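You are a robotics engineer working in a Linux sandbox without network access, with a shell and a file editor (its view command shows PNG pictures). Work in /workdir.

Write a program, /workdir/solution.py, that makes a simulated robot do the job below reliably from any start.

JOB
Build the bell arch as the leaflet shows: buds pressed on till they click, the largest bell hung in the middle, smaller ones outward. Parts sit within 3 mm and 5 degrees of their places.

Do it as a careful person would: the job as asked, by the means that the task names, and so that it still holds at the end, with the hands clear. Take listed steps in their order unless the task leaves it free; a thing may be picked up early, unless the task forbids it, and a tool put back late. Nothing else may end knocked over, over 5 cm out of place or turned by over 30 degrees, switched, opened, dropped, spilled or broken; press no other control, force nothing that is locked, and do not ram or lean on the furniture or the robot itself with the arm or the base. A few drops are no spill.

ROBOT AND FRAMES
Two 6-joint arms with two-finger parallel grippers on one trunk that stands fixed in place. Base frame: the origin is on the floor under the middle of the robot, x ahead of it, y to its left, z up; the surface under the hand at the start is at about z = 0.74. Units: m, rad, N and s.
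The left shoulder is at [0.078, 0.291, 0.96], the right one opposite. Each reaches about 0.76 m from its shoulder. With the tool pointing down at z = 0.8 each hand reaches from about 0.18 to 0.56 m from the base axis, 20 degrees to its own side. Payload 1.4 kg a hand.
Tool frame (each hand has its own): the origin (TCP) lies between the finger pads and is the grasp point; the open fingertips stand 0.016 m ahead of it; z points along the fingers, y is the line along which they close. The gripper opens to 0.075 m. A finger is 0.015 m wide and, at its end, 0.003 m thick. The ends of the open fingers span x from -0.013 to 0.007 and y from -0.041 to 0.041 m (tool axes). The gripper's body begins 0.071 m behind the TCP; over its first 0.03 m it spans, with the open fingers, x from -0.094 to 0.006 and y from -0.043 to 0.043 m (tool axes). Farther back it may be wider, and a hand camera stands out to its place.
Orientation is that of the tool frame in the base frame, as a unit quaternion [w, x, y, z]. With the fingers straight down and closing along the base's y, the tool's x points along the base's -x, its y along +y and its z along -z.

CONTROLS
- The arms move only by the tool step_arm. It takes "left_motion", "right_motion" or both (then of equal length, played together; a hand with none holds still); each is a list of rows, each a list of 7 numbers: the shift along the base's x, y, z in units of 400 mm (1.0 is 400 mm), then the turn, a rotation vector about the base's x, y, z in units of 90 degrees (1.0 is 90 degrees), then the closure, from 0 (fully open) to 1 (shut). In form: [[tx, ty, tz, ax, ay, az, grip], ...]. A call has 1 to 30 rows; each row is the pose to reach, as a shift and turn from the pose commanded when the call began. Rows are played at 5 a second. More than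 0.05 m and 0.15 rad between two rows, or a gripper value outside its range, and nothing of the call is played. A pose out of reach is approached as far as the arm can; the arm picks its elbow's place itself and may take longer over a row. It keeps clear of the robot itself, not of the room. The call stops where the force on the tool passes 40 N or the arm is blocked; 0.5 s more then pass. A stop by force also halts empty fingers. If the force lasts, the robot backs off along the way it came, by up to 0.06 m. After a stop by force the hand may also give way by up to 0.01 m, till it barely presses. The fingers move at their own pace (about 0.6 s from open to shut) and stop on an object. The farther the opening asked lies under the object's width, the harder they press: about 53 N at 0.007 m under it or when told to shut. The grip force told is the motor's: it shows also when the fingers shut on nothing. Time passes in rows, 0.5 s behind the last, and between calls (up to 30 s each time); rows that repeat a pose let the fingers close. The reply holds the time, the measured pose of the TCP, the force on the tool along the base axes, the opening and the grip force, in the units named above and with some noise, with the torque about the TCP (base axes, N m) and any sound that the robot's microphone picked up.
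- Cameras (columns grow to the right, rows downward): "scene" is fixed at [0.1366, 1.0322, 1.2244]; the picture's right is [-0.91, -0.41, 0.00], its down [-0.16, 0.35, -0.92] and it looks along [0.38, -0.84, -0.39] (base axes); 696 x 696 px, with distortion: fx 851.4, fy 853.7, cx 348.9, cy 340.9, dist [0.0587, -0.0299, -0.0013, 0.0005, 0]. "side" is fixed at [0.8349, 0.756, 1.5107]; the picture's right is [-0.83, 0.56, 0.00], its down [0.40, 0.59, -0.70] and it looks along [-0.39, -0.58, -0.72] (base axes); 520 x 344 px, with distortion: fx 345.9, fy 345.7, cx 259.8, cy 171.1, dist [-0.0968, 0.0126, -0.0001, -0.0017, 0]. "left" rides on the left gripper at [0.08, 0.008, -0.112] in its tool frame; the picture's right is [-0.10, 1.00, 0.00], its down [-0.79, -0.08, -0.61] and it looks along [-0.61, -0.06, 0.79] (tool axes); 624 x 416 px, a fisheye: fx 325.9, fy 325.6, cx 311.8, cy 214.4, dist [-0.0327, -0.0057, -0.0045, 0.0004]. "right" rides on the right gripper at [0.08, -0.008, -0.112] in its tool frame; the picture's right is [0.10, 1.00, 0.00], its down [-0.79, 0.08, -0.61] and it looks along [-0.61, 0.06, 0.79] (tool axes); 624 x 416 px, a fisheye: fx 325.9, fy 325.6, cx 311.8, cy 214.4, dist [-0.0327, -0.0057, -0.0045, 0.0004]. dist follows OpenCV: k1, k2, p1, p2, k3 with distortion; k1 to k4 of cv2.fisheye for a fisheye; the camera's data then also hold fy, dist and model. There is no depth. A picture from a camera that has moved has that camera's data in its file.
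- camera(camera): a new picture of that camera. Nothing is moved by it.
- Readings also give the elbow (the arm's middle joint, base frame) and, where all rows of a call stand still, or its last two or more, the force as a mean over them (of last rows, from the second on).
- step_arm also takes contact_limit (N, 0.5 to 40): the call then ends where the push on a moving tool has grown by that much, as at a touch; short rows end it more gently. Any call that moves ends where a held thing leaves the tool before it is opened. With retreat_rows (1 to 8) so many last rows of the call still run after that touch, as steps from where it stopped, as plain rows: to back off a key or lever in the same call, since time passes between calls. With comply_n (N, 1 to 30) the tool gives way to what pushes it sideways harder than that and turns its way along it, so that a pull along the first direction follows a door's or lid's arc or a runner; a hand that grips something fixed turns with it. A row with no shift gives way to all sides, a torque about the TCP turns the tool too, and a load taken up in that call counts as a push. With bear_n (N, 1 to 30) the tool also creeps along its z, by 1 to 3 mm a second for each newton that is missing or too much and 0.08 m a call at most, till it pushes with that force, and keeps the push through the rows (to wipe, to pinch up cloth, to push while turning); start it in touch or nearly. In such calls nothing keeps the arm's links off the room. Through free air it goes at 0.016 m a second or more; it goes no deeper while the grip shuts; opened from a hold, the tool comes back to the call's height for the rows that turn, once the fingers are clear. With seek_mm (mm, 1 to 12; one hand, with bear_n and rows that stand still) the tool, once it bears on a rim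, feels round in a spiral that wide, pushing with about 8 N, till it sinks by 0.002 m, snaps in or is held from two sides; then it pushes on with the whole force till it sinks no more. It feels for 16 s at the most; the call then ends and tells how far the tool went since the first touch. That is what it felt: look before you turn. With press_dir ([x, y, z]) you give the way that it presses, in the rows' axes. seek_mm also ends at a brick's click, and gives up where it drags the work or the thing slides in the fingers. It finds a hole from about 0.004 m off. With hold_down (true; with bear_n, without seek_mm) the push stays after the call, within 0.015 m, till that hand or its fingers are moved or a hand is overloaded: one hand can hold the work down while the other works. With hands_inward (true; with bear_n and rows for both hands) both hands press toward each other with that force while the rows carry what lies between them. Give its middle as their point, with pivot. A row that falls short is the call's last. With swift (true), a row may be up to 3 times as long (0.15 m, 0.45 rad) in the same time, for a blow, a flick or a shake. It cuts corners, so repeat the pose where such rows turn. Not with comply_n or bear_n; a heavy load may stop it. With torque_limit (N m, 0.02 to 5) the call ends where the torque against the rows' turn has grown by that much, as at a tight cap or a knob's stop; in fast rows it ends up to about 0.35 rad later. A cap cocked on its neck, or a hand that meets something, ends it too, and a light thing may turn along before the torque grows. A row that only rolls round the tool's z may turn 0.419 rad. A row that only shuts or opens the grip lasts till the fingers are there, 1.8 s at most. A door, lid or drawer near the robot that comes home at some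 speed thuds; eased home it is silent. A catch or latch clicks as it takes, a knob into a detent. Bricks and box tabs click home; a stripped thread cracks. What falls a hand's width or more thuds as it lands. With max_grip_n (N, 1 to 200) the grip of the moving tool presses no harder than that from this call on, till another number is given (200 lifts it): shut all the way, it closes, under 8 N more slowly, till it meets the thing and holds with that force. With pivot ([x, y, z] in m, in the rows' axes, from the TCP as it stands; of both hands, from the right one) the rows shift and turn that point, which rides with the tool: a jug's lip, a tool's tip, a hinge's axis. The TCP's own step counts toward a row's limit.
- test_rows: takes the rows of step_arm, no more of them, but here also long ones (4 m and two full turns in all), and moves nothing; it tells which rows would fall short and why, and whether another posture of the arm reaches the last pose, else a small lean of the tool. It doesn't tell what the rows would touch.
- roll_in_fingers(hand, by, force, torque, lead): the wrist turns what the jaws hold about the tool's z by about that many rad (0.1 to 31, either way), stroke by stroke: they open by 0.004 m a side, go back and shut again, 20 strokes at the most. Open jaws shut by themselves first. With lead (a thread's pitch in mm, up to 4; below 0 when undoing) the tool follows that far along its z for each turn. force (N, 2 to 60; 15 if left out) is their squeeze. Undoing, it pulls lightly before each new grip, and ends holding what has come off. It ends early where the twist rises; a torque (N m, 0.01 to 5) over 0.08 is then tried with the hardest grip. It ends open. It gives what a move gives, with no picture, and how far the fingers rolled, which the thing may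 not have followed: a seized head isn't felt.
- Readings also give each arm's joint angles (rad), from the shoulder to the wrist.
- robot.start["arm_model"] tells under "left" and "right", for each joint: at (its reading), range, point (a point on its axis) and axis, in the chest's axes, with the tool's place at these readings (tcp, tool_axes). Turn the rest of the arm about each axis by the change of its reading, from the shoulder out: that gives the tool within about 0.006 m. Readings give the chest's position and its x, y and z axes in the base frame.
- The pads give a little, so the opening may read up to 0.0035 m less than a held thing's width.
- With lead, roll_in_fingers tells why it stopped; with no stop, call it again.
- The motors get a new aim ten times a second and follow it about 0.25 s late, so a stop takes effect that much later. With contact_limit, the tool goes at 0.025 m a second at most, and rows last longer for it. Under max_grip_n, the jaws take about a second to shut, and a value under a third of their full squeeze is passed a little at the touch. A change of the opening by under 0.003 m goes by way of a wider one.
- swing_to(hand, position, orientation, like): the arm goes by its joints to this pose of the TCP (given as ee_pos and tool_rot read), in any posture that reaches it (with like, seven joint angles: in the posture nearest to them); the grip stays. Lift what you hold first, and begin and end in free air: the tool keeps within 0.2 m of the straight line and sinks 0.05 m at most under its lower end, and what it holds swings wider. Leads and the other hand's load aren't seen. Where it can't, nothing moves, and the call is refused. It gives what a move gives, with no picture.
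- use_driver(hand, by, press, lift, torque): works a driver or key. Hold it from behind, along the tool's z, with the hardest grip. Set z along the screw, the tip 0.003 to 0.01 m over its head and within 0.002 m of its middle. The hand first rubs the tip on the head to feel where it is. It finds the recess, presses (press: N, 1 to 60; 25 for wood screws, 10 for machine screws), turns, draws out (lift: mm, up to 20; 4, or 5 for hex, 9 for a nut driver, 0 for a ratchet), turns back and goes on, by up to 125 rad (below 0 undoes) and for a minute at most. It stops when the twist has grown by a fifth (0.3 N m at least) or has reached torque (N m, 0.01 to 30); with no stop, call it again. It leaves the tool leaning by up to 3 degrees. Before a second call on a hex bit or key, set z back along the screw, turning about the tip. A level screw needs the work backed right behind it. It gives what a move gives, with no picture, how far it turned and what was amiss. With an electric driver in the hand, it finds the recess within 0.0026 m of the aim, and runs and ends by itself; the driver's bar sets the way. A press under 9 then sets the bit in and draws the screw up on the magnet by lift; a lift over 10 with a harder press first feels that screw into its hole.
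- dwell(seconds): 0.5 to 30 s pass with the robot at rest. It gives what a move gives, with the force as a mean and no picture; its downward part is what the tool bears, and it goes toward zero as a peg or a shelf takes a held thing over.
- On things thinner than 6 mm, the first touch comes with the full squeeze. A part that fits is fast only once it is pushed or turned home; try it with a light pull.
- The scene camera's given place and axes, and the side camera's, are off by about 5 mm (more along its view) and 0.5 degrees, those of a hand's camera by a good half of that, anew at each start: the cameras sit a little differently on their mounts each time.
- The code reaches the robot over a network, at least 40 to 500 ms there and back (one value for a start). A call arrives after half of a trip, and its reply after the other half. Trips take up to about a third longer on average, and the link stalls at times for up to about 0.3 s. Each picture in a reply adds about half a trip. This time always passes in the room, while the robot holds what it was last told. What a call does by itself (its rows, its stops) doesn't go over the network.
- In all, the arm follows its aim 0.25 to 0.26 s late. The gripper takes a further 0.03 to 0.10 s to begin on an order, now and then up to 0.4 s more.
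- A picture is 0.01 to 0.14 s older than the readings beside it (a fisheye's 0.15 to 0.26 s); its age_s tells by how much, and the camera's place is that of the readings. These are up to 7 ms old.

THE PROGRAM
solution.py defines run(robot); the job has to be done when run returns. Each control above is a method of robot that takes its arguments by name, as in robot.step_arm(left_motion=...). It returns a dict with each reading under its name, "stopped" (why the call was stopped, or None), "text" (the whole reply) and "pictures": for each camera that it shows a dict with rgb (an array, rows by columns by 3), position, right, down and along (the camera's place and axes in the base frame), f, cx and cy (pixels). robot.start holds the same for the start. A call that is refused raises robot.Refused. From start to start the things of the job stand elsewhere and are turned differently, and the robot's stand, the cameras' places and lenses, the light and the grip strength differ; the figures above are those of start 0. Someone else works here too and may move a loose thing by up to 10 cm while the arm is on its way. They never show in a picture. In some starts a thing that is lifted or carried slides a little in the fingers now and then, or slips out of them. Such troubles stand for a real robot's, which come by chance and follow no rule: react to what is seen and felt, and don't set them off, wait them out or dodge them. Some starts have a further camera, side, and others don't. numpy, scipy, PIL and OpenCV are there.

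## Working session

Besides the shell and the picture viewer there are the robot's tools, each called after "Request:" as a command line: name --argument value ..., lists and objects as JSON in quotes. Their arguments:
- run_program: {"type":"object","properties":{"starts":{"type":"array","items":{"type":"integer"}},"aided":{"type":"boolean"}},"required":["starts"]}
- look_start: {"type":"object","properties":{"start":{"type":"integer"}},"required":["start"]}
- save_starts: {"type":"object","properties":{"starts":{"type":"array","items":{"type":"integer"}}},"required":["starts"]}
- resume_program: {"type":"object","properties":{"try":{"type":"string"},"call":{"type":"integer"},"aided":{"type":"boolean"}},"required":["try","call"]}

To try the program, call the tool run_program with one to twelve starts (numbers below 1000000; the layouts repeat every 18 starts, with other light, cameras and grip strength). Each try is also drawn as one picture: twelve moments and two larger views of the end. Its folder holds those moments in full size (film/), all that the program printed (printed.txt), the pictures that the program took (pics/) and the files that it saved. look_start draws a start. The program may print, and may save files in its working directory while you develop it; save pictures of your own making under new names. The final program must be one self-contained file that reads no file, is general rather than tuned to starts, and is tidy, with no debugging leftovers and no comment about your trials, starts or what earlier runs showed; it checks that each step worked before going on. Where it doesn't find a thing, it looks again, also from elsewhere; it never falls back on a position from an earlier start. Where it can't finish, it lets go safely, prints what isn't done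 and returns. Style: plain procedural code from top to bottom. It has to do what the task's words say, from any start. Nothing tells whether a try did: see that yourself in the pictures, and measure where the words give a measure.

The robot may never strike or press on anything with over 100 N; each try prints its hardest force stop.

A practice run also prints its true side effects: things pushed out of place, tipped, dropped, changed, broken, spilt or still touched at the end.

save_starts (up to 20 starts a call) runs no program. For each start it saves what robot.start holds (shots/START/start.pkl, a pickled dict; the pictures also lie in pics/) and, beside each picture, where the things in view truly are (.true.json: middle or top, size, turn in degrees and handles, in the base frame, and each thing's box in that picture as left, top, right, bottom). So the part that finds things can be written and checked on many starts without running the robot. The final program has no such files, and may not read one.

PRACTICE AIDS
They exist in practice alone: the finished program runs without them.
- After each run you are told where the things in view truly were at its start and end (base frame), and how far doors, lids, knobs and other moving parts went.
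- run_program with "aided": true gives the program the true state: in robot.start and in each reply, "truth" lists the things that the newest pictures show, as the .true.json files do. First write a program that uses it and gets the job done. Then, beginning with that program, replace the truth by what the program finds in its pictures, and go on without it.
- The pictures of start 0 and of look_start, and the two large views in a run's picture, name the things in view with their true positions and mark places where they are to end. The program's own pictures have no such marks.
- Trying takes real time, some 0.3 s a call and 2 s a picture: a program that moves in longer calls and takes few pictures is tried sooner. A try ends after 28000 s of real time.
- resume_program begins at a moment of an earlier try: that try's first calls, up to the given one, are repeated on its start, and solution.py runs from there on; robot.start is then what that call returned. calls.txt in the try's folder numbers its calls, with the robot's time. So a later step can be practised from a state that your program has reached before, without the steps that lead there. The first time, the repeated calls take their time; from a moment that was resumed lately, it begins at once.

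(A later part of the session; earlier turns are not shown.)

```bash
cd /workdir && cat src/70_plan.py src/75_search.py
```

```text
# ---------------------------------------------------------------- choosing grips and places

def blocks_of(kind):
    """Boxes and cylinders (middle, half sizes; in mm) that enclose a thing."""
    if kind in BELLS:
        radius, height = BELLS[kind]
        body = height - BELL_HEAD
        return [((0, 0, 0.1 * body), (radius, 0.1 * body)), ((0, 0, 0.35 * body), (0.83 * radius, 0.15 * body)),
                ((0, 0, 0.7 * body), (0.7 * radius, 0.2 * body)), ((0, 0, height - 13), (2, 11.3, 13))]
    return {"post": [((0, 0, 10), (7, 10)), ((0, 0, 82), (14.5, 63)), ((0, 0, 162), (5, 17))],
            "bud": [((0, 0, 14), (11, 14)), ((0, 0, 34), (6, 7))],
            "plinth": [((0, 0, 6.5), (50, 195, 6.5)), ((0, 0, 24), (44, 188, 11))],
            "lintel": [((0, 0, 11), (11, 185, 11)), ((6, 0, 33), (4, 134, 11)), ((6, 0, 52), (4, 30, 11))]
            + [((-30, k * HOOK_PITCH, 12.5), (20, 2, 5)) for k in range(-3, 4)],
            "leaflet": [((20, 0, 149), (20, LEAFLET[0] / 2, 149))]}[kind]


def solids_of(thing):
    """A thing's blocks, grown by a margin that is wider round what topples easily."""
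    T = thing.T @ frame(turn(1, np.arctan2(LEAFLET[1], LEAFLET[2]))) if thing.kind == "leaflet" else thing.T
    shaky = thing.kind == "post" and not thing.placed and T[2, 2] > 0.5
    margin = 0.008 if shaky else 0.004 if thing.kind == "leaflet" else 0.0 if thing.placed or thing.kind == "plinth" else 0.002
    return [solid(T, np.array(middle) * MM, np.array(half) * MM, margin) for middle, half in blocks_of(thing.kind)]


def ground_solids(job):
    blocks = [((0, 0, -9), (FELT_HALF[0] + 5, FELT_HALF[1] + 5, 9))]
    for x, y, length, width, height in (RIB, (*CUP[:3], *CUP[2:4])):
        blocks += [((x, side * y, height / 2), (length / 2, width / 2, height / 2)) for side in (-1, 1)]
    return ([solid(job.board, np.array(middle) * MM, np.array(half) * MM) for middle, half in blocks]
            + [solid(frame(), (0.6, 0, TABLE_TOP - 0.05), (0.6, 1.5, 0.05))])


def obstacles(job, arm, *ignored):
    return fixed_solids(arm.hand) + [part for thing in others(job, *ignored) for part in solids_of(thing)]


def new_grip(name, point, widths, tilt, headings, cost, depth=9.0, force=200.0):
    """A way to hold a thing: tool poses in its frame, all alike by the thing's symmetry."""
    R = tool_axes(np.array(headings) * DEG, tilt * DEG)
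    return SimpleNamespace(name=name, tilt=tilt, widths=np.array(widths) * MM, gap=(widths[1] + 15) * MM, cost=cost, force=force,
                           point=np.array(point) * MM, poses=frame(R, (point - R @ (-1.0, 0, depth)) * MM))


def grips_of(kind):
    round_about, sideways = np.arange(0, 360, 10), [*range(-135, -35, 7), *range(44, 150, 7)]
    if kind == "post":
        return ([new_grip("pin", (0, 0, 160), (6, 13), tilt, round_about, abs(tilt - 15) / 120)
                 for tilt in (-65, -58, -52, -47, -43, -30, -15, 0, 10, 20, 27, 40, 50)]
                + [new_grip("belly", (0, 0, 48), (21, 31), tilt, round_about, 0.7, 10.0) for tilt in sideways])
    if kind == "bud":
        return ([new_grip("base", (0, 0, 13.5), (17, 25), tilt, round_about, abs(tilt - 30) / 100, 9.5) for tilt in range(-20, 60, 10)]
                + [new_grip("side", (0, 0, 10), (17, 25), tilt, round_about, 0.6, 11.0) for tilt in sideways])
    if kind == "lintel":
        return ([new_grip("crest", (6.3, 0, 45), (4, 11), tilt, [heading], 0.1 + abs(tilt) / 200, 5)
                 for heading in (90, -90) for tilt in (-15, 0, 15, 30)]
                + [new_grip("hooks", (-35, side * HOOK_PITCH / 2, 11), (43, 50), tilt, [heading], abs(tilt - best) / 100)
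                   for side in (-1, 1) for heading, best, tilts in ((0, 35, (20, 28, 35, 42, 50)), (180, 10, (0, 8, 16, 24))) for tilt in tilts])
    radius, height = BELLS[kind]
    ring, body = height - RING_RADIUS - RING_WIRE, height - BELL_HEAD
    return ([new_grip("ring", (0, 0, ring), (18, 26), tilt, (0, 180), abs(tilt - 35) / 150, 7, 20.0) for tilt in range(-20, 50, 10)]
            + [new_grip("skirt", (0, 0, 0.5 * body), (1.3 * radius - 3, 2 * radius + 3), tilt, (heading, heading + 180),
                        0.55 + abs(wrap(heading, 180)) / 300, 11.5, 20.0)
               for tilt in [-20, 0, 15, 30] + sideways for heading in range(0, 180, 15)])


def clear_of_palm(grip, shape):
    """Whether a thing held like this stays clear of the gripper's body."""
    points = apply(inverse(grip.poses[0]), shape["skin"])
    return (np.linalg.norm(points[:, None] - HAND_BALLS[:, :3], axis=-1) - HAND_BALLS[:, 3]).min() > 0.005


def usable_grips(shapes):
    return {kind: [grip for grip in grips_of(kind) if clear_of_palm(grip, shapes[kind])] for kind in STEPS}


def rate(job, arm, ways, openings, solids):
    """A mark for each row of tool poses: higher with more room for the joints and the hand, -inf where it will not do."""
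    q = solve_joints(arm.base, ways)
    joints = joint_room(arm, q).min(1)
    marks = 0.5 * np.minimum(joints / 0.25, 1) - 0.1 * np.abs(q[..., 4:]).sum(2).max(1)
    valid, least = np.flatnonzero(joints > 0.03), np.full(len(ways), 0.012)
    for stage in range(ways.shape[1]):
        centres, radii = arm_balls(arm, q[valid, stage], openings[valid])
        above = gaps(centres, radii - 0.003 * (radii < 0.0037), ground_solids(job)) > 0.001
        valid, centres = valid[above], centres[above]
        as_read = arm_balls(SimpleNamespace(base=arm_base(arm.hand)), q[valid, stage] - arm.offsets, openings[valid])
        least[valid] = np.min([least[valid], gaps(centres, radii, solids), gaps(*as_read, fixed_solids(arm.hand)) - 0.006], 0)
        valid = valid[least[valid] > 0.001]
    marks = np.where(np.isin(np.arange(len(ways)), valid), marks + least / 0.012, -np.inf)
    for hand, T in job.refused:
        if hand == arm.hand:
            marks -= 0.6 * (np.abs(ways[:, 0] - T)[:, :3].max(1) @ (1, 1, 1, 10) < 0.7)
    return marks


def backed(T, by=0.045):
    return T @ frame(p=(0, 0, -by))


def new_spot(T, approach, pitches=(0,), pivot=(0.0, 0.0, 0.0), **more):
    """Where a thing lies or is to go, the shifts that it comes by, and how far it may be pitched about pivot when let go."""
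    return SimpleNamespace(**dict(dict(T=T, approach=np.array(approach), pitches=pitches, pivot=pivot, goal=False, cost=0.0), **more))


def pitched(job, kind, spot, tools, pitch):
    """Tool poses turned about their own y through the spot's pivot; a thing set down like that keeps its height."""
    pivot = apply(spot.T, spot.pivot)
    R = rotation(tools[:, :3, 1] * pitch * DEG)
    lift = 0.0 if spot.goal else job.shapes[kind]["spots"][:, 0].max() * abs(np.sin(pitch * DEG))
    return frame(R @ tools[:, :3, :3], pivot + lift * UP + (R @ (tools[:, :3, 3] - pivot)[..., None])[..., 0])


def in_sight(arm, tools, point):
    """The angle by which a point lies inside the picture of the hand's camera, for an array of tool poses."""
    x, y, z = ((inverse(tools) @ np.r_[point, 1])[:, :3] - arm.mount[:3, 3]).T
    return np.minimum(25 * DEG - np.abs(np.arctan2(-x, z) - 26 * DEG), 45 * DEG - np.arctan2(np.abs(y), z))


def choices(job, thing, spot):
    """For each hand and grip in turn: the risk of using it at this spot, and the best tool pose and pitch."""
    grips = job.grips[thing.kind]
    owner = np.concatenate([[k] * len(grip.poses) for k, grip in enumerate(grips)] * len(spot.pitches))
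    plain = spot.T @ np.concatenate([grip.poses for grip in grips])
    tools, pitches = np.concatenate([pitched(job, thing.kind, spot, plain, pitch) for pitch in spot.pitches]), np.repeat(spot.pitches, len(plain))
    names, openings, costs = (np.array([getattr(grip, key) for grip in grips])[owner] for key in ("name", "gap", "cost"))
    found = SimpleNamespace(spot=spot, risks=np.full(2 * len(grips), np.inf), tools=np.zeros((2 * len(grips), 4, 4)), pitches=np.zeros(2 * len(grips)))
    upright = (tools[:, 2, 2] < -0.45) & (np.abs(tools[:, 2, 1]) < 0.45)
    for first, arm in zip((0, len(grips)), job.arms.values()):
        sight = in_sight(arm, tools, apply(spot.T, spot.pivot))
        useful = (names != "crest") & (sight > 0) if spot.goal else upright
        for name in set(names[useful]):
            some = np.flatnonzero(useful & (names == name))
            own = solids_of(SimpleNamespace(kind="lintel", T=spot.T, placed=True))[:3] if name == "hooks" else []
            ways = np.stack([tools[some], backed(tools[some])] + [shifted(tools[some], by) for by in spot.approach], 1)
            marks = rate(job, arm, ways, openings[some], obstacles(job, arm, thing) + own) - np.abs(pitches[some]) / 60 - spot.cost - costs[some]
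            marks -= spot.goal * np.maximum(0.4 - 3 * sight[some], 0)
            order = np.argsort(marks)[np.isfinite(np.sort(marks))]
            keys = first + owner[some[order]]
            found.risks[keys], found.tools[keys], found.pitches[keys] = np.exp(-2 * marks[order]), tools[some[order]], pitches[some[order]]
    return found


def lying_at(T):
    """The spot from which a thing is lifted: straight up, or a little toward the robot if it does not stand."""
    return new_spot(T, [0.035 * UP - 0.012 * X_AXIS * (T[2, 2] < 0.9)])


def add_rim_grips(job, bell):
    """For a lying bell that the usual grips can hardly reach: add the best pinches on its rim, a little askew if need be."""
    if choices(job, bell, lying_at(bell.T)).risks.min() < 1.5:
        return
    R = np.array([tool_axes(yaw * DEG, tilt * DEG, roll * DEG) for yaw in range(-90, 91, 4) for tilt in range(20, 62, 2) for roll in range(-35, 36, 7)])
    R, radius = R[np.abs(R[:, :, 1] @ bell.T[:3, 2]) < 0.35], BELLS[bell.kind][0]
    tools = frame(R, apply(bell.T, 0.004 * UP) + 0.002 * UP - R @ (-0.001, 0, 0.0115))
    ways = np.stack([tools, backed(tools), shifted(tools, lying_at(bell.T).approach[0])], 1)
    for arm in job.arms.values():
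        marks = rate(job, arm, ways, np.full(len(R), (2 * radius + 18) * MM), obstacles(job, arm, bell)) - 2 * np.abs(R[:, :, 1] @ bell.T[:3, 2])
        for k in np.argsort(-marks)[:min(np.isfinite(marks).sum(), 4)]:
            grip = new_grip("rim", (0, 0, 4), (1.5 * radius, 2 * radius + 3), 0, [0], 0.7, force=20.0)
            grip.poses = frame(turn(2, [0, np.pi])) @ inverse(bell.T) @ tools[k]
            job.grips[bell.kind].append(grip)


def in_socket(plinth, slot):
    return plinth @ frame(p=np.array([SOCKET_X, slot * SPAN, 35 - ENTRY["post"]]) * MM)


def places_of(job, kind):
    """The places of this kind of part in the arch, by their slots."""
    plinth = things_of(job, "plinth")[0].T
    shoulders = {post.slot: apply(post.T, SHOULDER * MM * UP) for post in things_of(job, "post") if post.placed}
    if kind == "post":
        spots = [new_spot(in_socket(plinth, slot), [0.026 * UP, 0.05 * UP], slot=slot) for slot in (-1, 1)]
    elif kind == "lintel":
        span = shoulders[1] - shoulders[-1]
        axes = np.array([unit(np.cross(span, UP)), unit(span), np.cross(unit(np.cross(span, UP)), unit(span))]).T
        spots = [new_spot(frame(axes, shoulders[-1] + span / 2), [0.047 * UP], slot=0)]
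    elif kind == "bud":
        spots = [new_spot(frame(plinth[:3, :3], shoulders[slot] + BAR[1] * MM * UP), [0.027 * UP], slot=slot) for slot in (-1, 1)]
    else:
        lintel, ring = things_of(job, "lintel")[0].T, (BELLS[kind][1] - RING_RADIUS - RING_WIRE) * MM * UP
        axes, number = turn(2, yaw_of(lintel)), list(BELLS).index(kind)
        spots = [new_spot(frame(axes, apply(lintel, np.array([HOOK[2][0], slot * HOOK_PITCH, HUNG_RING]) * MM) - ring),
                          np.array([(0, 0, 4), (-9, 0, 9.5), (-23, 0, 11)]) * MM @ axes.T, (0, -12, 12, -24, 24, -34, 34), ring, slot=slot)
                 for slot in sorted({-number, number})]
    return {spot.slot: SimpleNamespace(**dict(vars(spot), goal=True)) for spot in spots}


def goals_of(job, kind):
    taken = [thing.slot for thing in things_of(job, kind) if thing.placed]
    return [spot for slot, spot in places_of(job, kind).items() if slot not in taken]


def resting_spots(job, thing, near):
    """Free places on the felt or the plinth to put a thing down, those in the open and close to near first."""
    kind, skin = thing.kind, job.shapes[thing.kind]["skin"]
    plinth = things_of(job, "plinth")[0]
    places = [apply(job.board, (x, y, 0)) for x in np.arange(-0.12, 0.13, 0.04) for y in np.arange(-0.39, 0.4, 0.06)]
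    places += [apply(plinth.T, (x, y, 0.035)) for x in (-0.022, 0.0) for y in (-0.1, -0.05, 0, 0.05, 0.1) if not job.reserved]
    if kind == "lintel":
        turns = [turn(2, yaw_of(plinth.T) + (yaw + flip) * DEG) for yaw in (0, 22, -22) for flip in (0, 180)]
    else:
        standing = range(0, 180, 30) if kind in BELLS else [0]
        lying = turn(1, (105 if kind in BELLS else 90) * DEG)
        rolled = turn(2, np.arctan2(thing.T[2, 1], -thing.T[2, 0]) * (kind in BELLS and abs(thing.T[2, 1]) > 0.5))
        turns = [turn(2, yaw * DEG) for yaw in standing] + [turn(2, yaw * DEG) @ lying @ rolled for yaw in range(0, 360, 30)]
    tipped = np.array([0, -0.4, 0.4, -0.75, 0.75, -1, 1]) * STEADY_TILT.get(kind, 0)
    around = [part for other in others(job, thing, plinth) for part in solids_of(other)] + fixed_solids("left") + job.reserved
    room = gaps(np.array(places)[:, None] + 0.02 * UP, 0.0, around + solids_of(plinth), 0.08)
    for k in np.argsort(np.linalg.norm((places - near)[:, :2], axis=1) - 3 * room):
        place = places[k]
        solids = around + ground_solids(job)[1:-1] + solids_of(plinth) * bool(place[2] < FELT_TOP + 0.01)
        for R in turns:
            T = frame(R, place - R @ (MIDDLE[kind] * MM * UP) * [1, 1, 0] - (skin @ R[2]).min() * UP)
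            points, stands = apply(T, skin), R[2, 2] > 0.9
            low = points[(points[:, 2] < place[2] + 0.002) & (np.linalg.norm(points - place, axis=1) < 0.07)]
            level = np.all(np.abs(ground_height(job, low) - place[2]) < 0.005) and np.all(on_board(job, low, -0.012 if stands else -0.04))
            raised = points + np.maximum(place[2] + 0.008 - points[:, 2:], 0) * UP
            if level and (stands or place[2] < FELT_TOP + 0.01) and gaps(raised[None], 0.0, solids)[0] > 0.006:
                yield new_spot(shifted(T, 0.001 * UP), [0.025 * UP], np.unique(tipped * stands), cost=0.7 * (kind == "post") if stands else 0.2)


def safest_move(job, thing, take, goals, stops):
    """The first pick and place of the least risky way to a goal. stops lists the choices to leave and to retake at each resting place."""
    leaves = goals + [leave for leave, _ in stops]
    risks = np.array([leave.risks + 0.1 * np.linalg.norm((leave.spot.T - thing.T)[:3, 3]) for leave in leaves])
    retakes = np.array([retake.risks + 0.04 + 0.05 * thing.moves for _, retake in stops]).reshape(-1, risks.shape[1])
    after = np.r_[np.zeros(len(goals)), np.full(len(stops), np.inf)]
    for _ in range(4):
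        after[len(goals):] = (retakes + (risks + after[:, None]).min(0)).min(1)
    total = take.risks + risks + after[:, None] + 100 * job.early * (after[:, None] == 0)
    place, key = np.unravel_index(np.argmin(total), total.shape)
    hand, number = divmod(key, len(job.grips[thing.kind]))
    return SimpleNamespace(thing=thing, hand=HANDS[hand], grip=job.grips[thing.kind][number], take=take.tools[key], spot=leaves[place].spot,
                           leave=leaves[place].tools[key], pitch=leaves[place].pitches[key], risk=total[place, key])


def plan_route(job, thing, take, goals):
    """Weigh more and more resting places till a way is safe enough. Returns its first move, or None."""
    stops, move = [], safest_move(job, thing, take, goals, [])
    for spot in resting_spots(job, thing, 0.6 * goals[0].spot.T[:3, 3] + 0.4 * thing.T[:3, 3]):
        if move.risk < 0.45 + 0.005 * len(stops) or len(stops) > 500 or np.isinf(take.risks.min()):
            break
        stops.append((choices(job, thing, spot), choices(job, thing, lying_at(spot.T))))
        move = safest_move(job, thing, take, goals, stops)
    return move if move.risk < 100 else None


def plan_move(job, kind):
    """The next pick and place on the way of a part of this kind into the arch, or None."""
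    options = [(thing, choices(job, thing, lying_at(thing.T)), [choices(job, thing, spot) for spot in goals_of(job, kind)])
               for thing in things_of(job, kind) if not thing.placed]
    options.sort(key=lambda option: safest_move(job, *option, []).risk)
    return next(filter(None, (plan_route(job, *option) for option in options)), None)


def when_due(job, kind):
    """The job with the arch added as it will stand when this kind of part is next."""
    future = SimpleNamespace(**dict(vars(job), early=True, reserved=solids_of(things_of(job, "plinth")[0])))
    for earlier in STEPS[:STEPS.index(kind)]:
        future.things = [SimpleNamespace(kind=earlier, T=spot.T, placed=True, slot=spot.slot) for spot in goals_of(future, earlier)] + future.things
    return future


def plan_fetch(job):
    """A move that brings out early a part that the arch would shut in, or None."""
    for thing in (thing for thing in job.things if thing.kind in STEPS[2:] and not thing.placed and thing.moves < 2):
        future = when_due(job, thing.kind)
        take, later = (choices(world, thing, lying_at(thing.T)) for world in (job, future))
        if later.risks.min() > take.risks.min() + 0.25:
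            move = plan_route(future, thing, take, [choices(future, thing, spot) for spot in goals_of(future, thing.kind)])
            if move:
                return move
    return None


# ---------------------------------------------------------------- getting about, and searching

SURVEY = {"left": [(0.27, 0.20, 1.0, -15, 0), (0.45, 0.27, 0.99, -65, 8), (0.42, 0.36, 0.99, 0, 32), (0.40, 0.45, 0.99, 75, 10),
                   (0.36, 0.54, 0.99, -30, 10), (0.27, 0.44, 1.0, 10, 0), (0.22, 0.57, 0.99, 25, 0)],
          "right": [(0.27, -0.07, 0.99, 15, 0), (0.39, -0.08, 0.99, 75, 12), (0.42, -0.16, 0.99, 10, 30), (0.44, -0.22, 0.99, -60, 12),
                    (0.43, -0.40, 0.99, 55, 8), (0.28, -0.24, 1.0, -10, 0), (0.26, -0.4, 1.0, -5, 0)]}


def load_of(job, arm):
    if arm.held is None:
        return None
    skin = apply(arm.grasp, job.shapes[arm.held.kind]["skin"])
    return np.c_[skin, np.full(len(skin), 0.002)]


def travel(job, arm, T):
    """Take the tool to T on a clear way."""
    goal = solve_joints(arm.base, T)
    if joint_room(arm, goal) < 0:
        return False
    other = other_arm(job, arm)
    centres, radii = arm_balls(other, posture(other)[None], other.opening)
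    solids = (obstacles(job, arm, arm.held) + ground_solids(job)
              + [solid(frame(), centre, (0, 0), radius + 0.015) for centre, radius in zip(centres[0], radii) if radius > 0.011])
    corners = plan_path(arm, posture(arm), goal, solids, max(arm.opening, arm.asked), load_of(job, arm))
    return corners is not None and play(job, arm, timed(arm, corners, 1.0 if arm.held is None else 0.6) + [goal])


def park(job, arm):
    T = frame(tool_axes(SIDE[arm.hand] * 45 * DEG, 15 * DEG), (0.22, SIDE[arm.hand] * 0.49, 1.02))
    return np.linalg.norm((pose(arm) - T)[:3, 3]) < 0.03 or travel(job, arm, T)


def survey(job):
    """Pictures of the whole table from high enough to pass over everything."""
    views = []
    for hand in HANDS:
        arm = job.arms[hand]
        for x, y, z, yaw, tilt in SURVEY[hand]:
            q = solve_joints(arm_base(hand), frame(tool_axes(yaw * DEG, tilt * DEG), (x, y, z)))
            play(job, arm, timed(arm, [posture(arm), q]) + [q])
            views.append(take_view(job, arm))
    return views


def look_at(job, point, earlier, distance=0.27):
    """A new picture of a point, from where nothing hides it and unlike the earlier ones; None if there is no such place."""
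    R = np.array([tool_axes(yaw * DEG, tilt * DEG) for yaw in range(-105, 106, 15) for tilt in (-15, 0, 15, 30, 45)])
    rays, options = [unit(view["T"][:3, 3] - point) for view in earlier], []
    for arm in job.arms.values():
        tools = np.concatenate([frame(R, point - R @ (arm.mount[:3, 3] + far * unit((-forward, 0, 1))))
                                for far in (distance, 1.25 * distance, 1.6 * distance) for forward in (0.2, 0.5)])
        eyes = (tools @ arm.mount)[:, :3, 3]
        solids = obstacles(job, arm)
        marks = rate(job, arm, np.stack([tools, shifted(tools, -0.03 * UP)], 1), np.full(len(tools), FULL_OPENING), solids)
        sight = point + unit(eyes - point)[:, None] * np.arange(0.05, distance, 0.008)[:, None]
        marks -= (gaps(sight, 0.0, solids) < 0.01) + 3 * np.linalg.norm(eyes - point, axis=1) + 0.3 * np.linalg.norm(tools[:, :3, 3] - pose(arm)[:3, 3], axis=1)
        marks -= 3 * np.max([np.maximum(unit(eyes - point) @ ray, 0.7) for ray in rays] + [np.full(len(eyes), 0.7)], 0)
        marks[tools[:, 2, 3] < job.safe_height] = -np.inf
        options += [(marks[k], arm, tools[k]) for k in np.argsort(-marks)[:3] if np.isfinite(marks[k])]
    for _, arm, T in sorted(options, key=lambda option: -option[0]):
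        arm.asked = FULL_OPENING
        if park(job, other_arm(job, arm)) and travel(job, arm, T):
            return take_view(job, arm)
    return None


def search(job, kind, near=None):
    """Look for a missing thing of this kind: round the place where it was last, then all over the table."""
    job.safe_height = 1.0 if "plinth" in missing(job) else 0.975 if "post" in missing(job) else 0.86
    rounds = [] if near is None else [[near] * 2, [near + 0.09 * way for way in circle(1, 4)[0]]]
    rounds += [[apply(job.board, (x, y, 0)) for x in (-0.1, 0.2)] for y in (0, 0.2, -0.2, 0.4, -0.4, 0.55, -0.55)] * 2
    views, count = [], len(things_of(job, kind))
    for points in rounds:
        for point in points:
            view = look_at(job, np.r_[point[:2], FELT_TOP + 0.01], views[-4:])
            views += [view] if view else []
        find_things(job, views[-6:])
        if len(things_of(job, kind)) > count:
            break
    job.safe_height = 0.86
    return len(things_of(job, kind)) > count


def lose(job, thing):
    """Forget where a thing is, and search for it."""
    job.things = others(job, thing)
    return search(job, thing.kind, middle_of(thing))
```

```bash
cd /workdir && cat src/80_skills.py
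```

```text
# ---------------------------------------------------------------- keeping things in sight

def refit(job, thing, views, shift=0.004):
    """Fit a loose thing anew where it is believed to lie. False if it is not there."""
    if thing.kind in ("plinth", "lintel"):
        found = match_shape(job, thing, thing.T, views, [shift, shift, 0.0015, 0.01, 0.02, 0.02], (14, 7, 4, 2), 150, 4.0)
    else:
        found = settled_match(job, thing, thing.T, views, shift, (14, 7, 4, 2), 150)
        found = turn_ring(job, thing, found, views) if thing.kind in BELLS and found["match"] > 0.25 and len(views) == 1 else found
        unturned = match_shape(job, thing, thing.T, views, np.minimum(resting_spread(thing.T, shift), 0.02), (14, 7, 4, 2), 150)
        found = unturned if thing.T[2, 2] < 0.9 and unturned["match"] > found["match"] - 0.08 else found
    if found["match"] < 0.3 or found["count"] < 25:
        return False
    flipped = thing.kind in BELLS and thing.T[:3, 1] @ found["T"][:3, 1] < 0
    thing.T, thing.match = found["T"] @ frame(turn(2, np.pi * flipped)), found["match"]
    return True


def holds(arm):
    return arm.opening > arm.least_opening


def fit_held(job, arm, view):
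    """Update where the held thing sits in the fingers, allowing for a slip. False if it is neither there nor screened."""
    thing, back, first = arm.held, inverse(arm.mount), arm.first_grasp
    pivot = inverse(first)[:3, 3]
    targets = [(view, job.shapes[thing.kind], screens(job, view, thing))]
    spin = 0.15 * np.abs(first[:3, 2]) * (thing.kind in BELLS)
    tries = []
    for slack, reaches in ((1, (6, 4, 2, 2)), (3, (14, 7, 3, 2)), (8, (36, 16, 8, 4, 2))):
        spread = np.r_[0.0006 * slack, 0.0005, 0.0006 * slack, np.array([0.02, 0.03 * slack, 0.02]) + spin]
        found = fit(targets, lambda x: [back @ nudged(first, x, pivot)], spread, reaches=reaches, guesses=100 * slack)
        tries.append(dict(found, match=found["match"] - 0.04 * (slack > 1), slipped=slack > 1))
    found = best_match(tries)
    if not holds(arm) or found["match"] < 0.27 or tries[0]["count"] < 30:
        return holds(arm) and tries[0]["count"] < 30
    arm.grasp = nudged(first, found["x"], pivot)
    arm.first_grasp = arm.grasp if found["slipped"] else first
    thing.T, thing.match = pose(arm) @ arm.grasp, found["match"]
    return True


def arch_parts(job, *kinds):
    return [thing for thing in job.things if (thing.placed or thing.kind == "plinth") and thing.kind in (kinds or KIT)]


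def fit_body(job, view, body, riders, point, spread, reaches):
    """Fit some things as one body that turns about this point, and move its riders along. False if it is not seen there."""
    centre, back = frame(p=point), inverse(view["T"])
    targets = [(view, job.shapes[thing.kind], screens(job, view, thing)) for thing in body]

    def change(x):
        return nudged(centre, x) @ inverse(centre)

    found = fit(targets, lambda x: back @ change(x) @ np.array([thing.T for thing in body]), spread, reaches=reaches, guesses=150)
    if found["match"] < 0.33 or found["count"] < 40:
        return False
    for thing in riders:
        thing.T, thing.match = change(found["x"]) @ thing.T, found["match"]
    return True


def fit_support(job, view, kind, point):
    """Update the pose of what a part of this kind is to sit on. The posts have some play, and the lintel may lean."""
    if kind in BELLS:
        top = arch_parts(job, "lintel", "bud", *BELLS)
        return any(fit_body(job, view, arch_parts(job, "lintel"), top, point, np.array([0.002, 0.002, 0.0015, 0.006, 0.02, 0.008]) * slack,
                            (8 * slack, 6, 3, 2)) for slack in (1, 4))
    plinth, posts = things_of(job, "plinth")[0], arch_parts(job, "post")
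    for post in posts:
        post.T = in_socket(plinth.T, post.slot)
    if not fit_body(job, view, arch_parts(job, "plinth", "post", "lintel"), arch_parts(job), point,
                    [0.002, 0.002, 0.001, 0.004, 0.004, 0.008], (12, 6, 3, 2)):
        return False
    for post in posts * (kind != "post"):
        fit_body(job, view, [post], [post], post.T[:3, 3], [0.0003, 0.0003, 1e-5, 1e-4, 1e-4, 1e-4], (3, 2))
    return True


def seated(job, thing, view):
    """Whether the picture shows a part at its place in the arch."""
    if not fit_support(job, view, thing.kind, middle_of(thing)):
        return False
    spot = places_of(job, thing.kind)[thing.slot]
    thing.T = spot.T
    spread = [0.003, 0.003, 0.002, 0.2, 0.2, 0.2] if thing.kind in BELLS else [0.0015] * 3 + [0.01] * 3
    found = match_shape(job, thing, spot.T, [view], spread, (12, 6, 3, 2), 200)
    miss = misfit(spot.T, found["T"], spot.pivot)
    print("  check", thing.kind, round(found["match"], 2), found["count"], miss[:3] * 1000, miss[3:] / DEG)
    return found["match"] > 0.33 and found["count"] > 30 and np.linalg.norm(miss[:2]) < 0.009 and abs(miss[2]) < 0.005


def confirm(job, thing, views):
    """Whether one of the last views, or else of three new ones, shows a part at its place."""
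    if any(seated(job, thing, view) for view in views[:-3:-1] if in_picture(view, pixels_of(view, middle_of(thing)))):
        return True
    for _ in range(3):
        views += filter(None, [look_at(job, middle_of(thing), views[-3:], 0.22)])
        if views and seated(job, thing, views[-1]):
            return True
    return False


# ---------------------------------------------------------------- taking and leaving

def let_go(job, arm, wider=0.014):
    """Open the fingers and draw them back."""
    if arm.held is not None:
        arm.held.T = pose(arm) @ arm.grasp
    arm.held = None
    set_fingers(job, arm, min(arm.opening + wider, FULL_OPENING), max_grip_n=200)
    glide(job, arm, backed(pose(arm)), 0.012)


def lookout(job, arm, thing, tool):
    """A pose above the grip from which the thing can be seen with the fingers well clear of it."""
    tools = np.array([shifted(backed(tool, back), rise * UP) for back, rise in ((0.07, 0.01), (0.06, 0.0), (0.045, 0.0))])
    marks = rate(job, arm, tools[:, None], np.full(len(tools), arm.asked), obstacles(job, arm, thing))
    return tools[np.argmax(np.minimum(marks, 0.8))]


def take(job, move):
    """Pick a thing up. False if that has to be planned anew."""
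    arm, thing, grip = job.arms[move.hand], move.thing, move.grip
    planned, arm.asked = thing.T, grip.gap
    if not (park(job, other_arm(job, arm)) and travel(job, arm, lookout(job, arm, thing, move.take))):
        job.refused.append((move.hand, move.take))
        return False
    views, local = [], inverse(planned) @ move.take
    for shift, back in ((0.004, 0.03), (0.002, 0.012)):
        views.append(take_view(job, arm))
        if not refit(job, thing, views, shift):
            glide(job, arm, backed(pose(arm), 0.03), 0.012)
            job.refused.append((move.hand, move.take))
            lose(job, thing)
            return False
        change = misfit(planned, thing.T, grip.point)
        if len(views) == 1 and (np.linalg.norm(change[:3]) > 0.008 or np.linalg.norm(change[3:]) > 0.25):
            return False
        glide(job, arm, backed(thing.T @ local, back), 0.01)
        settle(job, arm, backed(thing.T @ local, back), 0.003)
    if glide(job, arm, thing.T @ local):
        settle(job, arm, thing.T @ local, 0.0012)
        set_fingers(job, arm, 0.0, max_grip_n=grip.force)
    print("  take", misfit(pose(arm), thing.T @ local)[:3] * 1000, round(arm.opening * 1000, 1), round(thing.match, 2))
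    move.origin, move.take = thing.T, pose(arm)
    if not grip.widths[0] < arm.opening + 0.001 < grip.widths[1]:
        let_go(job, arm, grip.gap - arm.opening)
        job.refused.append((move.hand, move.take))
        return False
    grasp = inverse(pose(arm)) @ thing.T
    arm.held, arm.grasp, arm.least_opening = thing, shifted(grasp, (0, -apply(grasp, grip.point)[1], 0)), 0.5 * grip.widths[0] - 0.001
    arm.first_grasp, thing.moves = arm.grasp, thing.moves + 1
    glide(job, arm, shifted(pose(arm), lying_at(thing.T).approach[0]))
    return True


def spot_now(job, move):
    return places_of(job, move.thing.kind)[move.spot.slot] if move.spot.goal else move.spot


def key_points(arm, spot):
    """The points of the held thing that have to be exact, in the tool's frame."""
    return apply(arm.grasp, [SPAN * MM * Y_AXIS, -SPAN * MM * Y_AXIS] if arm.held.kind == "lintel" else [spot.pivot])


def aim_for(job, arm, move):
    """The tool's pose in which the held thing is at its spot."""
    kind, spot = move.thing.kind, spot_now(job, move)
    tool = spot.T @ inverse(move.spot.T) @ move.leave
    held = tool @ arm.grasp
    if kind == "lintel":
        tool = spot.T @ inverse(arm.grasp)
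    elif kind in BELLS and spot.goal:
        tool = frame(turn(2, 0.6 * wrap(np.arctan2(*(spot.T[:3, :2].T @ held[:3, 1])), np.pi))) @ tool
    elif not move.pitch:
        tool = frame(rotation(np.cross(held[:3, 2], spot.T[:3, 2]))) @ tool
    tool = shifted(tool, apply(spot.T, spot.pivot) - apply(tool @ arm.grasp, spot.pivot))
    skin = job.shapes[kind]["spots"]
    return shifted(tool, (not spot.goal) * (apply(spot.T, skin)[:, 2].min() - apply(tool @ arm.grasp, skin)[:, 2].min()) * UP)


def line_up(job, arm, move, by, tolerance, hover=None):
    """Bring the held thing to its goal shifted by so much, going by pictures of both. Returns the tool's aim, or None."""
    tool = shifted(aim_for(job, arm, move), by)
    for _ in range(3):
        settle(job, arm, tool, max(tolerance, 0.001), key_points(arm, move.spot), hover)
        view, spot = take_view(job, arm), spot_now(job, move)
        if not (fit_held(job, arm, view) and fit_support(job, view, arm.held.kind, apply(spot.T, spot.pivot))):
            return None
        before, tool = tool, shifted(aim_for(job, arm, move), by)
        if joint_room(arm, solve_joints(arm.base, tool)) < 0:
            return None
        if max(np.linalg.norm(misfit(before, tool, point)[:3]) for point in key_points(arm, move.spot)) < max(0.003, 2 * tolerance):
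            break
    settle(job, arm, tool, tolerance, key_points(arm, move.spot), hover)
    return tool if holds(arm) else None


def enter(job, arm, tool, points):
    """Lower the held part from over the pose where it begins to enter till it is well in. False if it catches."""
    depth, slack = (0.012, 0.005) if arm.held.kind == "lintel" else (0.007, 0.003)
    for _ in range(3):
        sink(job, arm, points.mean(0), max(height_over(arm, tool, points.mean(0)[None]) + depth, 0.002))
        if height_over(arm, tool, points) < slack - depth:
            return True
    return False


def clicked(arm):
    """Whether a click was heard, and no pop after it."""
    return max(arm.heard.rfind("snap"), arm.heard.rfind("click")) > arm.heard.rfind("pop")


def push_home(job, arm, tool, points):
    """Push a part that has entered down to its seat; a bud has to click. False if it sticks on the way."""
    height = height_over(arm, tool, points)
    if arm.held.kind == "bud":
        for _ in range(6):
            if not clicked(arm):
                sink(job, arm, points[0], max(height_over(arm, tool, points), 0) + 0.004)
        return clicked(arm)
    for _ in range(5):
        glide(job, arm, shifted(tool, max(height - 0.014, -0.004) * UP), 0.004, touching=True)
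        before, height = height, height_over(arm, tool, points)
        print("  home", round(height * 1000, 1), misfit(pose(arm), tool, points.mean(0))[:3] * 1000, arm.force)
        if before < 0.01 and height < 0.002 or height > before - 0.002:
            break
    return height < 0.008


def lower_onto(job, arm, move):
    """Lower the held part into its hole or onto its pins. Where it catches, lift it and try beside."""
    entry = ENTRY[arm.held.kind] * MM
    for ahead, aside in ((0, 0), (-1, 0), (1, 0), (0, 0), (0, 1), (0, -1), (-2, 0), (2, 0), (1, 1), (-1, -1), (1, -1), (-1, 1)):
        across = unit(pose(arm)[:3, 1] * [1, 1, 0])
        beside = 0.001 * aside * across + 0.0012 * ahead * np.cross(across, UP)
        tool = line_up(job, arm, move, entry * UP + beside, 0.0003, 0.006)
        if tool is None:
            return False
        points, arm.heard = key_points(arm, move.spot), ""
        entered = enter(job, arm, tool, points)
        print("  lower", ahead, aside, entered, misfit(pose(arm), tool, points.mean(0))[:3] * 1000, arm.force, arm.heard.split())
        if entered and push_home(job, arm, shifted(tool, -entry * UP), points) and (clicked(arm) or is_down(job, arm, move)):
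            return True
        glide(job, arm, shifted(tool, 0.007 * UP), 0.005)
    return False


def is_down(job, arm, move):
    """Whether a picture agrees that the held part has gone down, rather than having slid up in the fingers."""
    view, spot = take_view(job, arm), spot_now(job, move)
    if holds(arm) and fit_held(job, arm, view):
        fit_support(job, view, arm.held.kind, spot.T[:3, 3])
    height = height_over(arm, spot_now(job, move).T @ inverse(arm.grasp), key_points(arm, spot))
    print("  down", round(height * 1000, 1))
    return height < 0.007


def hang(job, arm, move):
    """Pass the held bell's ring over the hook's tip and down into its dip, correcting the way at every step."""
    tool, corners = aim_for(job, arm, move), spot_now(job, move).approach
    for by in ((corners[2] + corners[1]) / 2, corners[1], (corners[1] + corners[0]) / 2, corners[0]):
        glide(job, arm, shifted(tool, by), 0.005)
        settle(job, arm, shifted(tool, by), 0.002, key_points(arm, move.spot))
    print("  hang", misfit(pose(arm), shifted(tool, by), key_points(arm, move.spot)[0])[:3] * 1000)
    return holds(arm)


def set_down(job, arm, move):
    """Put the held thing at a resting place and see how it has settled. False if it did not get there."""
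    if not travel(job, arm, shifted(aim_for(job, arm, move), 0.025 * UP)):
        return False
    fit_held(job, arm, take_view(job, arm))
    tool = aim_for(job, arm, move)
    glide(job, arm, shifted(tool, 0.008 * UP))
    settle(job, arm, shifted(tool, 0.008 * UP), 0.003, [TCP, arm.grasp[:3, 3]])
    if not holds(arm):
        return False
    glide(job, arm, shifted(tool, -0.003 * UP), 0.004)
    let_go(job, arm, move.grip.gap - arm.opening)
    move.thing.T = shifted(move.spot.T, (middle_of(move.thing) - apply(move.spot.T, MIDDLE[move.thing.kind] * MM * UP)) * [1, 1, 0] * (not move.pitch))
    if not refit(job, move.thing, [take_view(job, arm)], 0.006):
        lose(job, move.thing)
    return True


def put_in(job, arm, move):
    """Bring the held part into the arch and let it go there. False if it is still in the hand or was lost on the way."""
    thing, start = move.thing, move.spot.approach[-1]
    if not travel(job, arm, shifted(aim_for(job, arm, move), start)) or line_up(job, arm, move, start, 0.0015 if thing.kind in BELLS else 0.003) is None:
        return False
    if not (hang if thing.kind in BELLS else lower_onto)(job, arm, move):
        return False
    let_go(job, arm, 0.012)
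    thing.T, thing.slot = spot_now(job, move).T, move.spot.slot
    if confirm(job, thing, [take_view(job, arm)]):
        thing.placed = thing.kind != "bud" or clicked(arm)
    else:
        lose(job, thing)
    return True


def find_arch(job):
    """Look at the plinth anew. If it has been moved, search for it and take the parts on it along."""
    plinth = things_of(job, "plinth")[0]
    view = look_at(job, middle_of(plinth), [])
    if view is None or fit_support(job, view, "post", middle_of(plinth)):
        return
    if not lose(job, plinth):
        job.things.append(plinth)
    for thing in arch_parts(job, *STEPS):
        thing.T = things_of(job, "plinth")[0].T @ inverse(plinth.T) @ thing.T


def do_move(job, move):
    """One pick and place. A thing that cannot be left as planned goes back to where it lay."""
    arm, thing = job.arms[move.hand], move.thing
    if not take(job, move):
        return
    if fit_held(job, arm, take_view(job, arm)) and (put_in if move.spot.goal else set_down)(job, arm, move):
        return
    set_fingers(job, arm, 0.0)
    print("  failed", arm.opening, arm.heard.split())
    back = SimpleNamespace(**dict(vars(move), spot=new_spot(move.origin, []), leave=move.take, pitch=0))
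    if holds(arm):
        job.refused.append((move.hand, move.leave))
    if not any(holds(arm) and set_down(job, arm, back) for _ in range(2)):
        let_go(job, arm, 0.03)
        lose(job, thing)
    if move.spot.goal:
        find_arch(job)


# ---------------------------------------------------------------- setting the arch upright

def upright_lintel(plinth, x=(0.0, 0.0, 0.0)):
    """The lintel's pose over the plinth when the arch leans, twists and sways by so much."""
    return (plinth @ frame(turn(1, x[0]) @ turn(2, x[1]), np.array([SOCKET_X, 0, 35]) * MM)
            @ frame(p=(0, x[2], (SHOULDER - ENTRY["post"]) * MM)))


def fit_lean(job, view):
    """Update the plinth and what stands on it. Returns how far the lintel lies off its place."""
    plinth, lintel, back = things_of(job, "plinth")[0], things_of(job, "lintel")[0], inverse(view["T"])

    def place(x):
        return np.array([nudged(plinth.T, x), upright_lintel(nudged(plinth.T, x), x[6:])])

    found = fit([(view, job.shapes[thing.kind], screens(job, view, thing)) for thing in (plinth, lintel)], lambda x: back @ place(x),
                [0.003, 0.003, 0.002, 0.005, 0.005, 0.008, 0.03, 0.01, 0.001], reaches=(20, 10, 5, 3, 2), guesses=400)
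    if found["match"] > 0.33:
        change = place(found["x"])[1] @ inverse(lintel.T)
        for thing in arch_parts(job, "lintel", "bud", *BELLS):
            thing.T = change @ thing.T
        plinth.T = place(found["x"])[0]
    print("  lean", round(found["match"], 2), found["x"][6:] * [1 / DEG, 1 / DEG, 1000], found["doubt"][6] / DEG)
    return (lintel.T - upright_lintel(plinth.T))[:3, 3]


def nudge_crest(job, way):
    """Push the crest this way with shut fingers, till the arch is a little past upright."""
    plinth, options = things_of(job, "plinth")[0], []
    R = np.array([tool_axes(yaw * DEG, tilt * DEG) for yaw in range(-40, 41, 10) for tilt in range(10, 61, 10)])
    tools = frame(R, apply(upright_lintel(plinth.T), np.array([6, 0, 52]) * MM) - 0.032 * way - 0.016 * R[:, :, 2])
    for arm in job.arms.values():
        marks = rate(job, arm, np.stack([tools, shifted(tools, 0.015 * way + 0.02 * UP)], 1), np.zeros(len(tools)), obstacles(job, arm))
        options.append((marks.max(), arm, inverse(plinth.T) @ tools[np.argmax(marks)]))
    mark, arm, local = max(options, key=lambda option: option[0])
    arm.asked = 0.0
    if np.isinf(mark) or not (park(job, other_arm(job, arm)) and travel(job, arm, plinth.T @ local)):
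        return
    fit_lean(job, take_view(job, arm))
    line = np.array([shifted(plinth.T @ local, far * way) for far in np.arange(0, 0.036, 0.001)])
    upright = solids_of(SimpleNamespace(kind="lintel", T=upright_lintel(plinth.T), placed=True))
    room = gaps(*arm_balls(arm, solve_joints(arm.base, line), 0.0), upright)
    aim = line[np.argmax(room < max(-0.003, room.min() + 1e-4))]
    settle(job, arm, line[0], 0.002)
    glide(job, arm, aim, 0.003)
    settle(job, arm, aim, 0.0015)
    glide(job, arm, line[0], 0.002)


def set_upright(job):
    """The posts have play in their sockets, and hanging bells can leave the arch leaning. True once it stands straight."""
    for attempt in range(4):
        plinth = things_of(job, "plinth")[0]
        view = look_at(job, apply(plinth.T, 0.11 * UP), [], 0.3)
        lean = fit_lean(job, view) @ plinth.T[:3, 0] if view else 0.0
        if abs(lean) < 0.002 or attempt == 3:
            return abs(lean) < 0.003
        nudge_crest(job, -np.sign(lean) * plinth.T[:3, 0])
```

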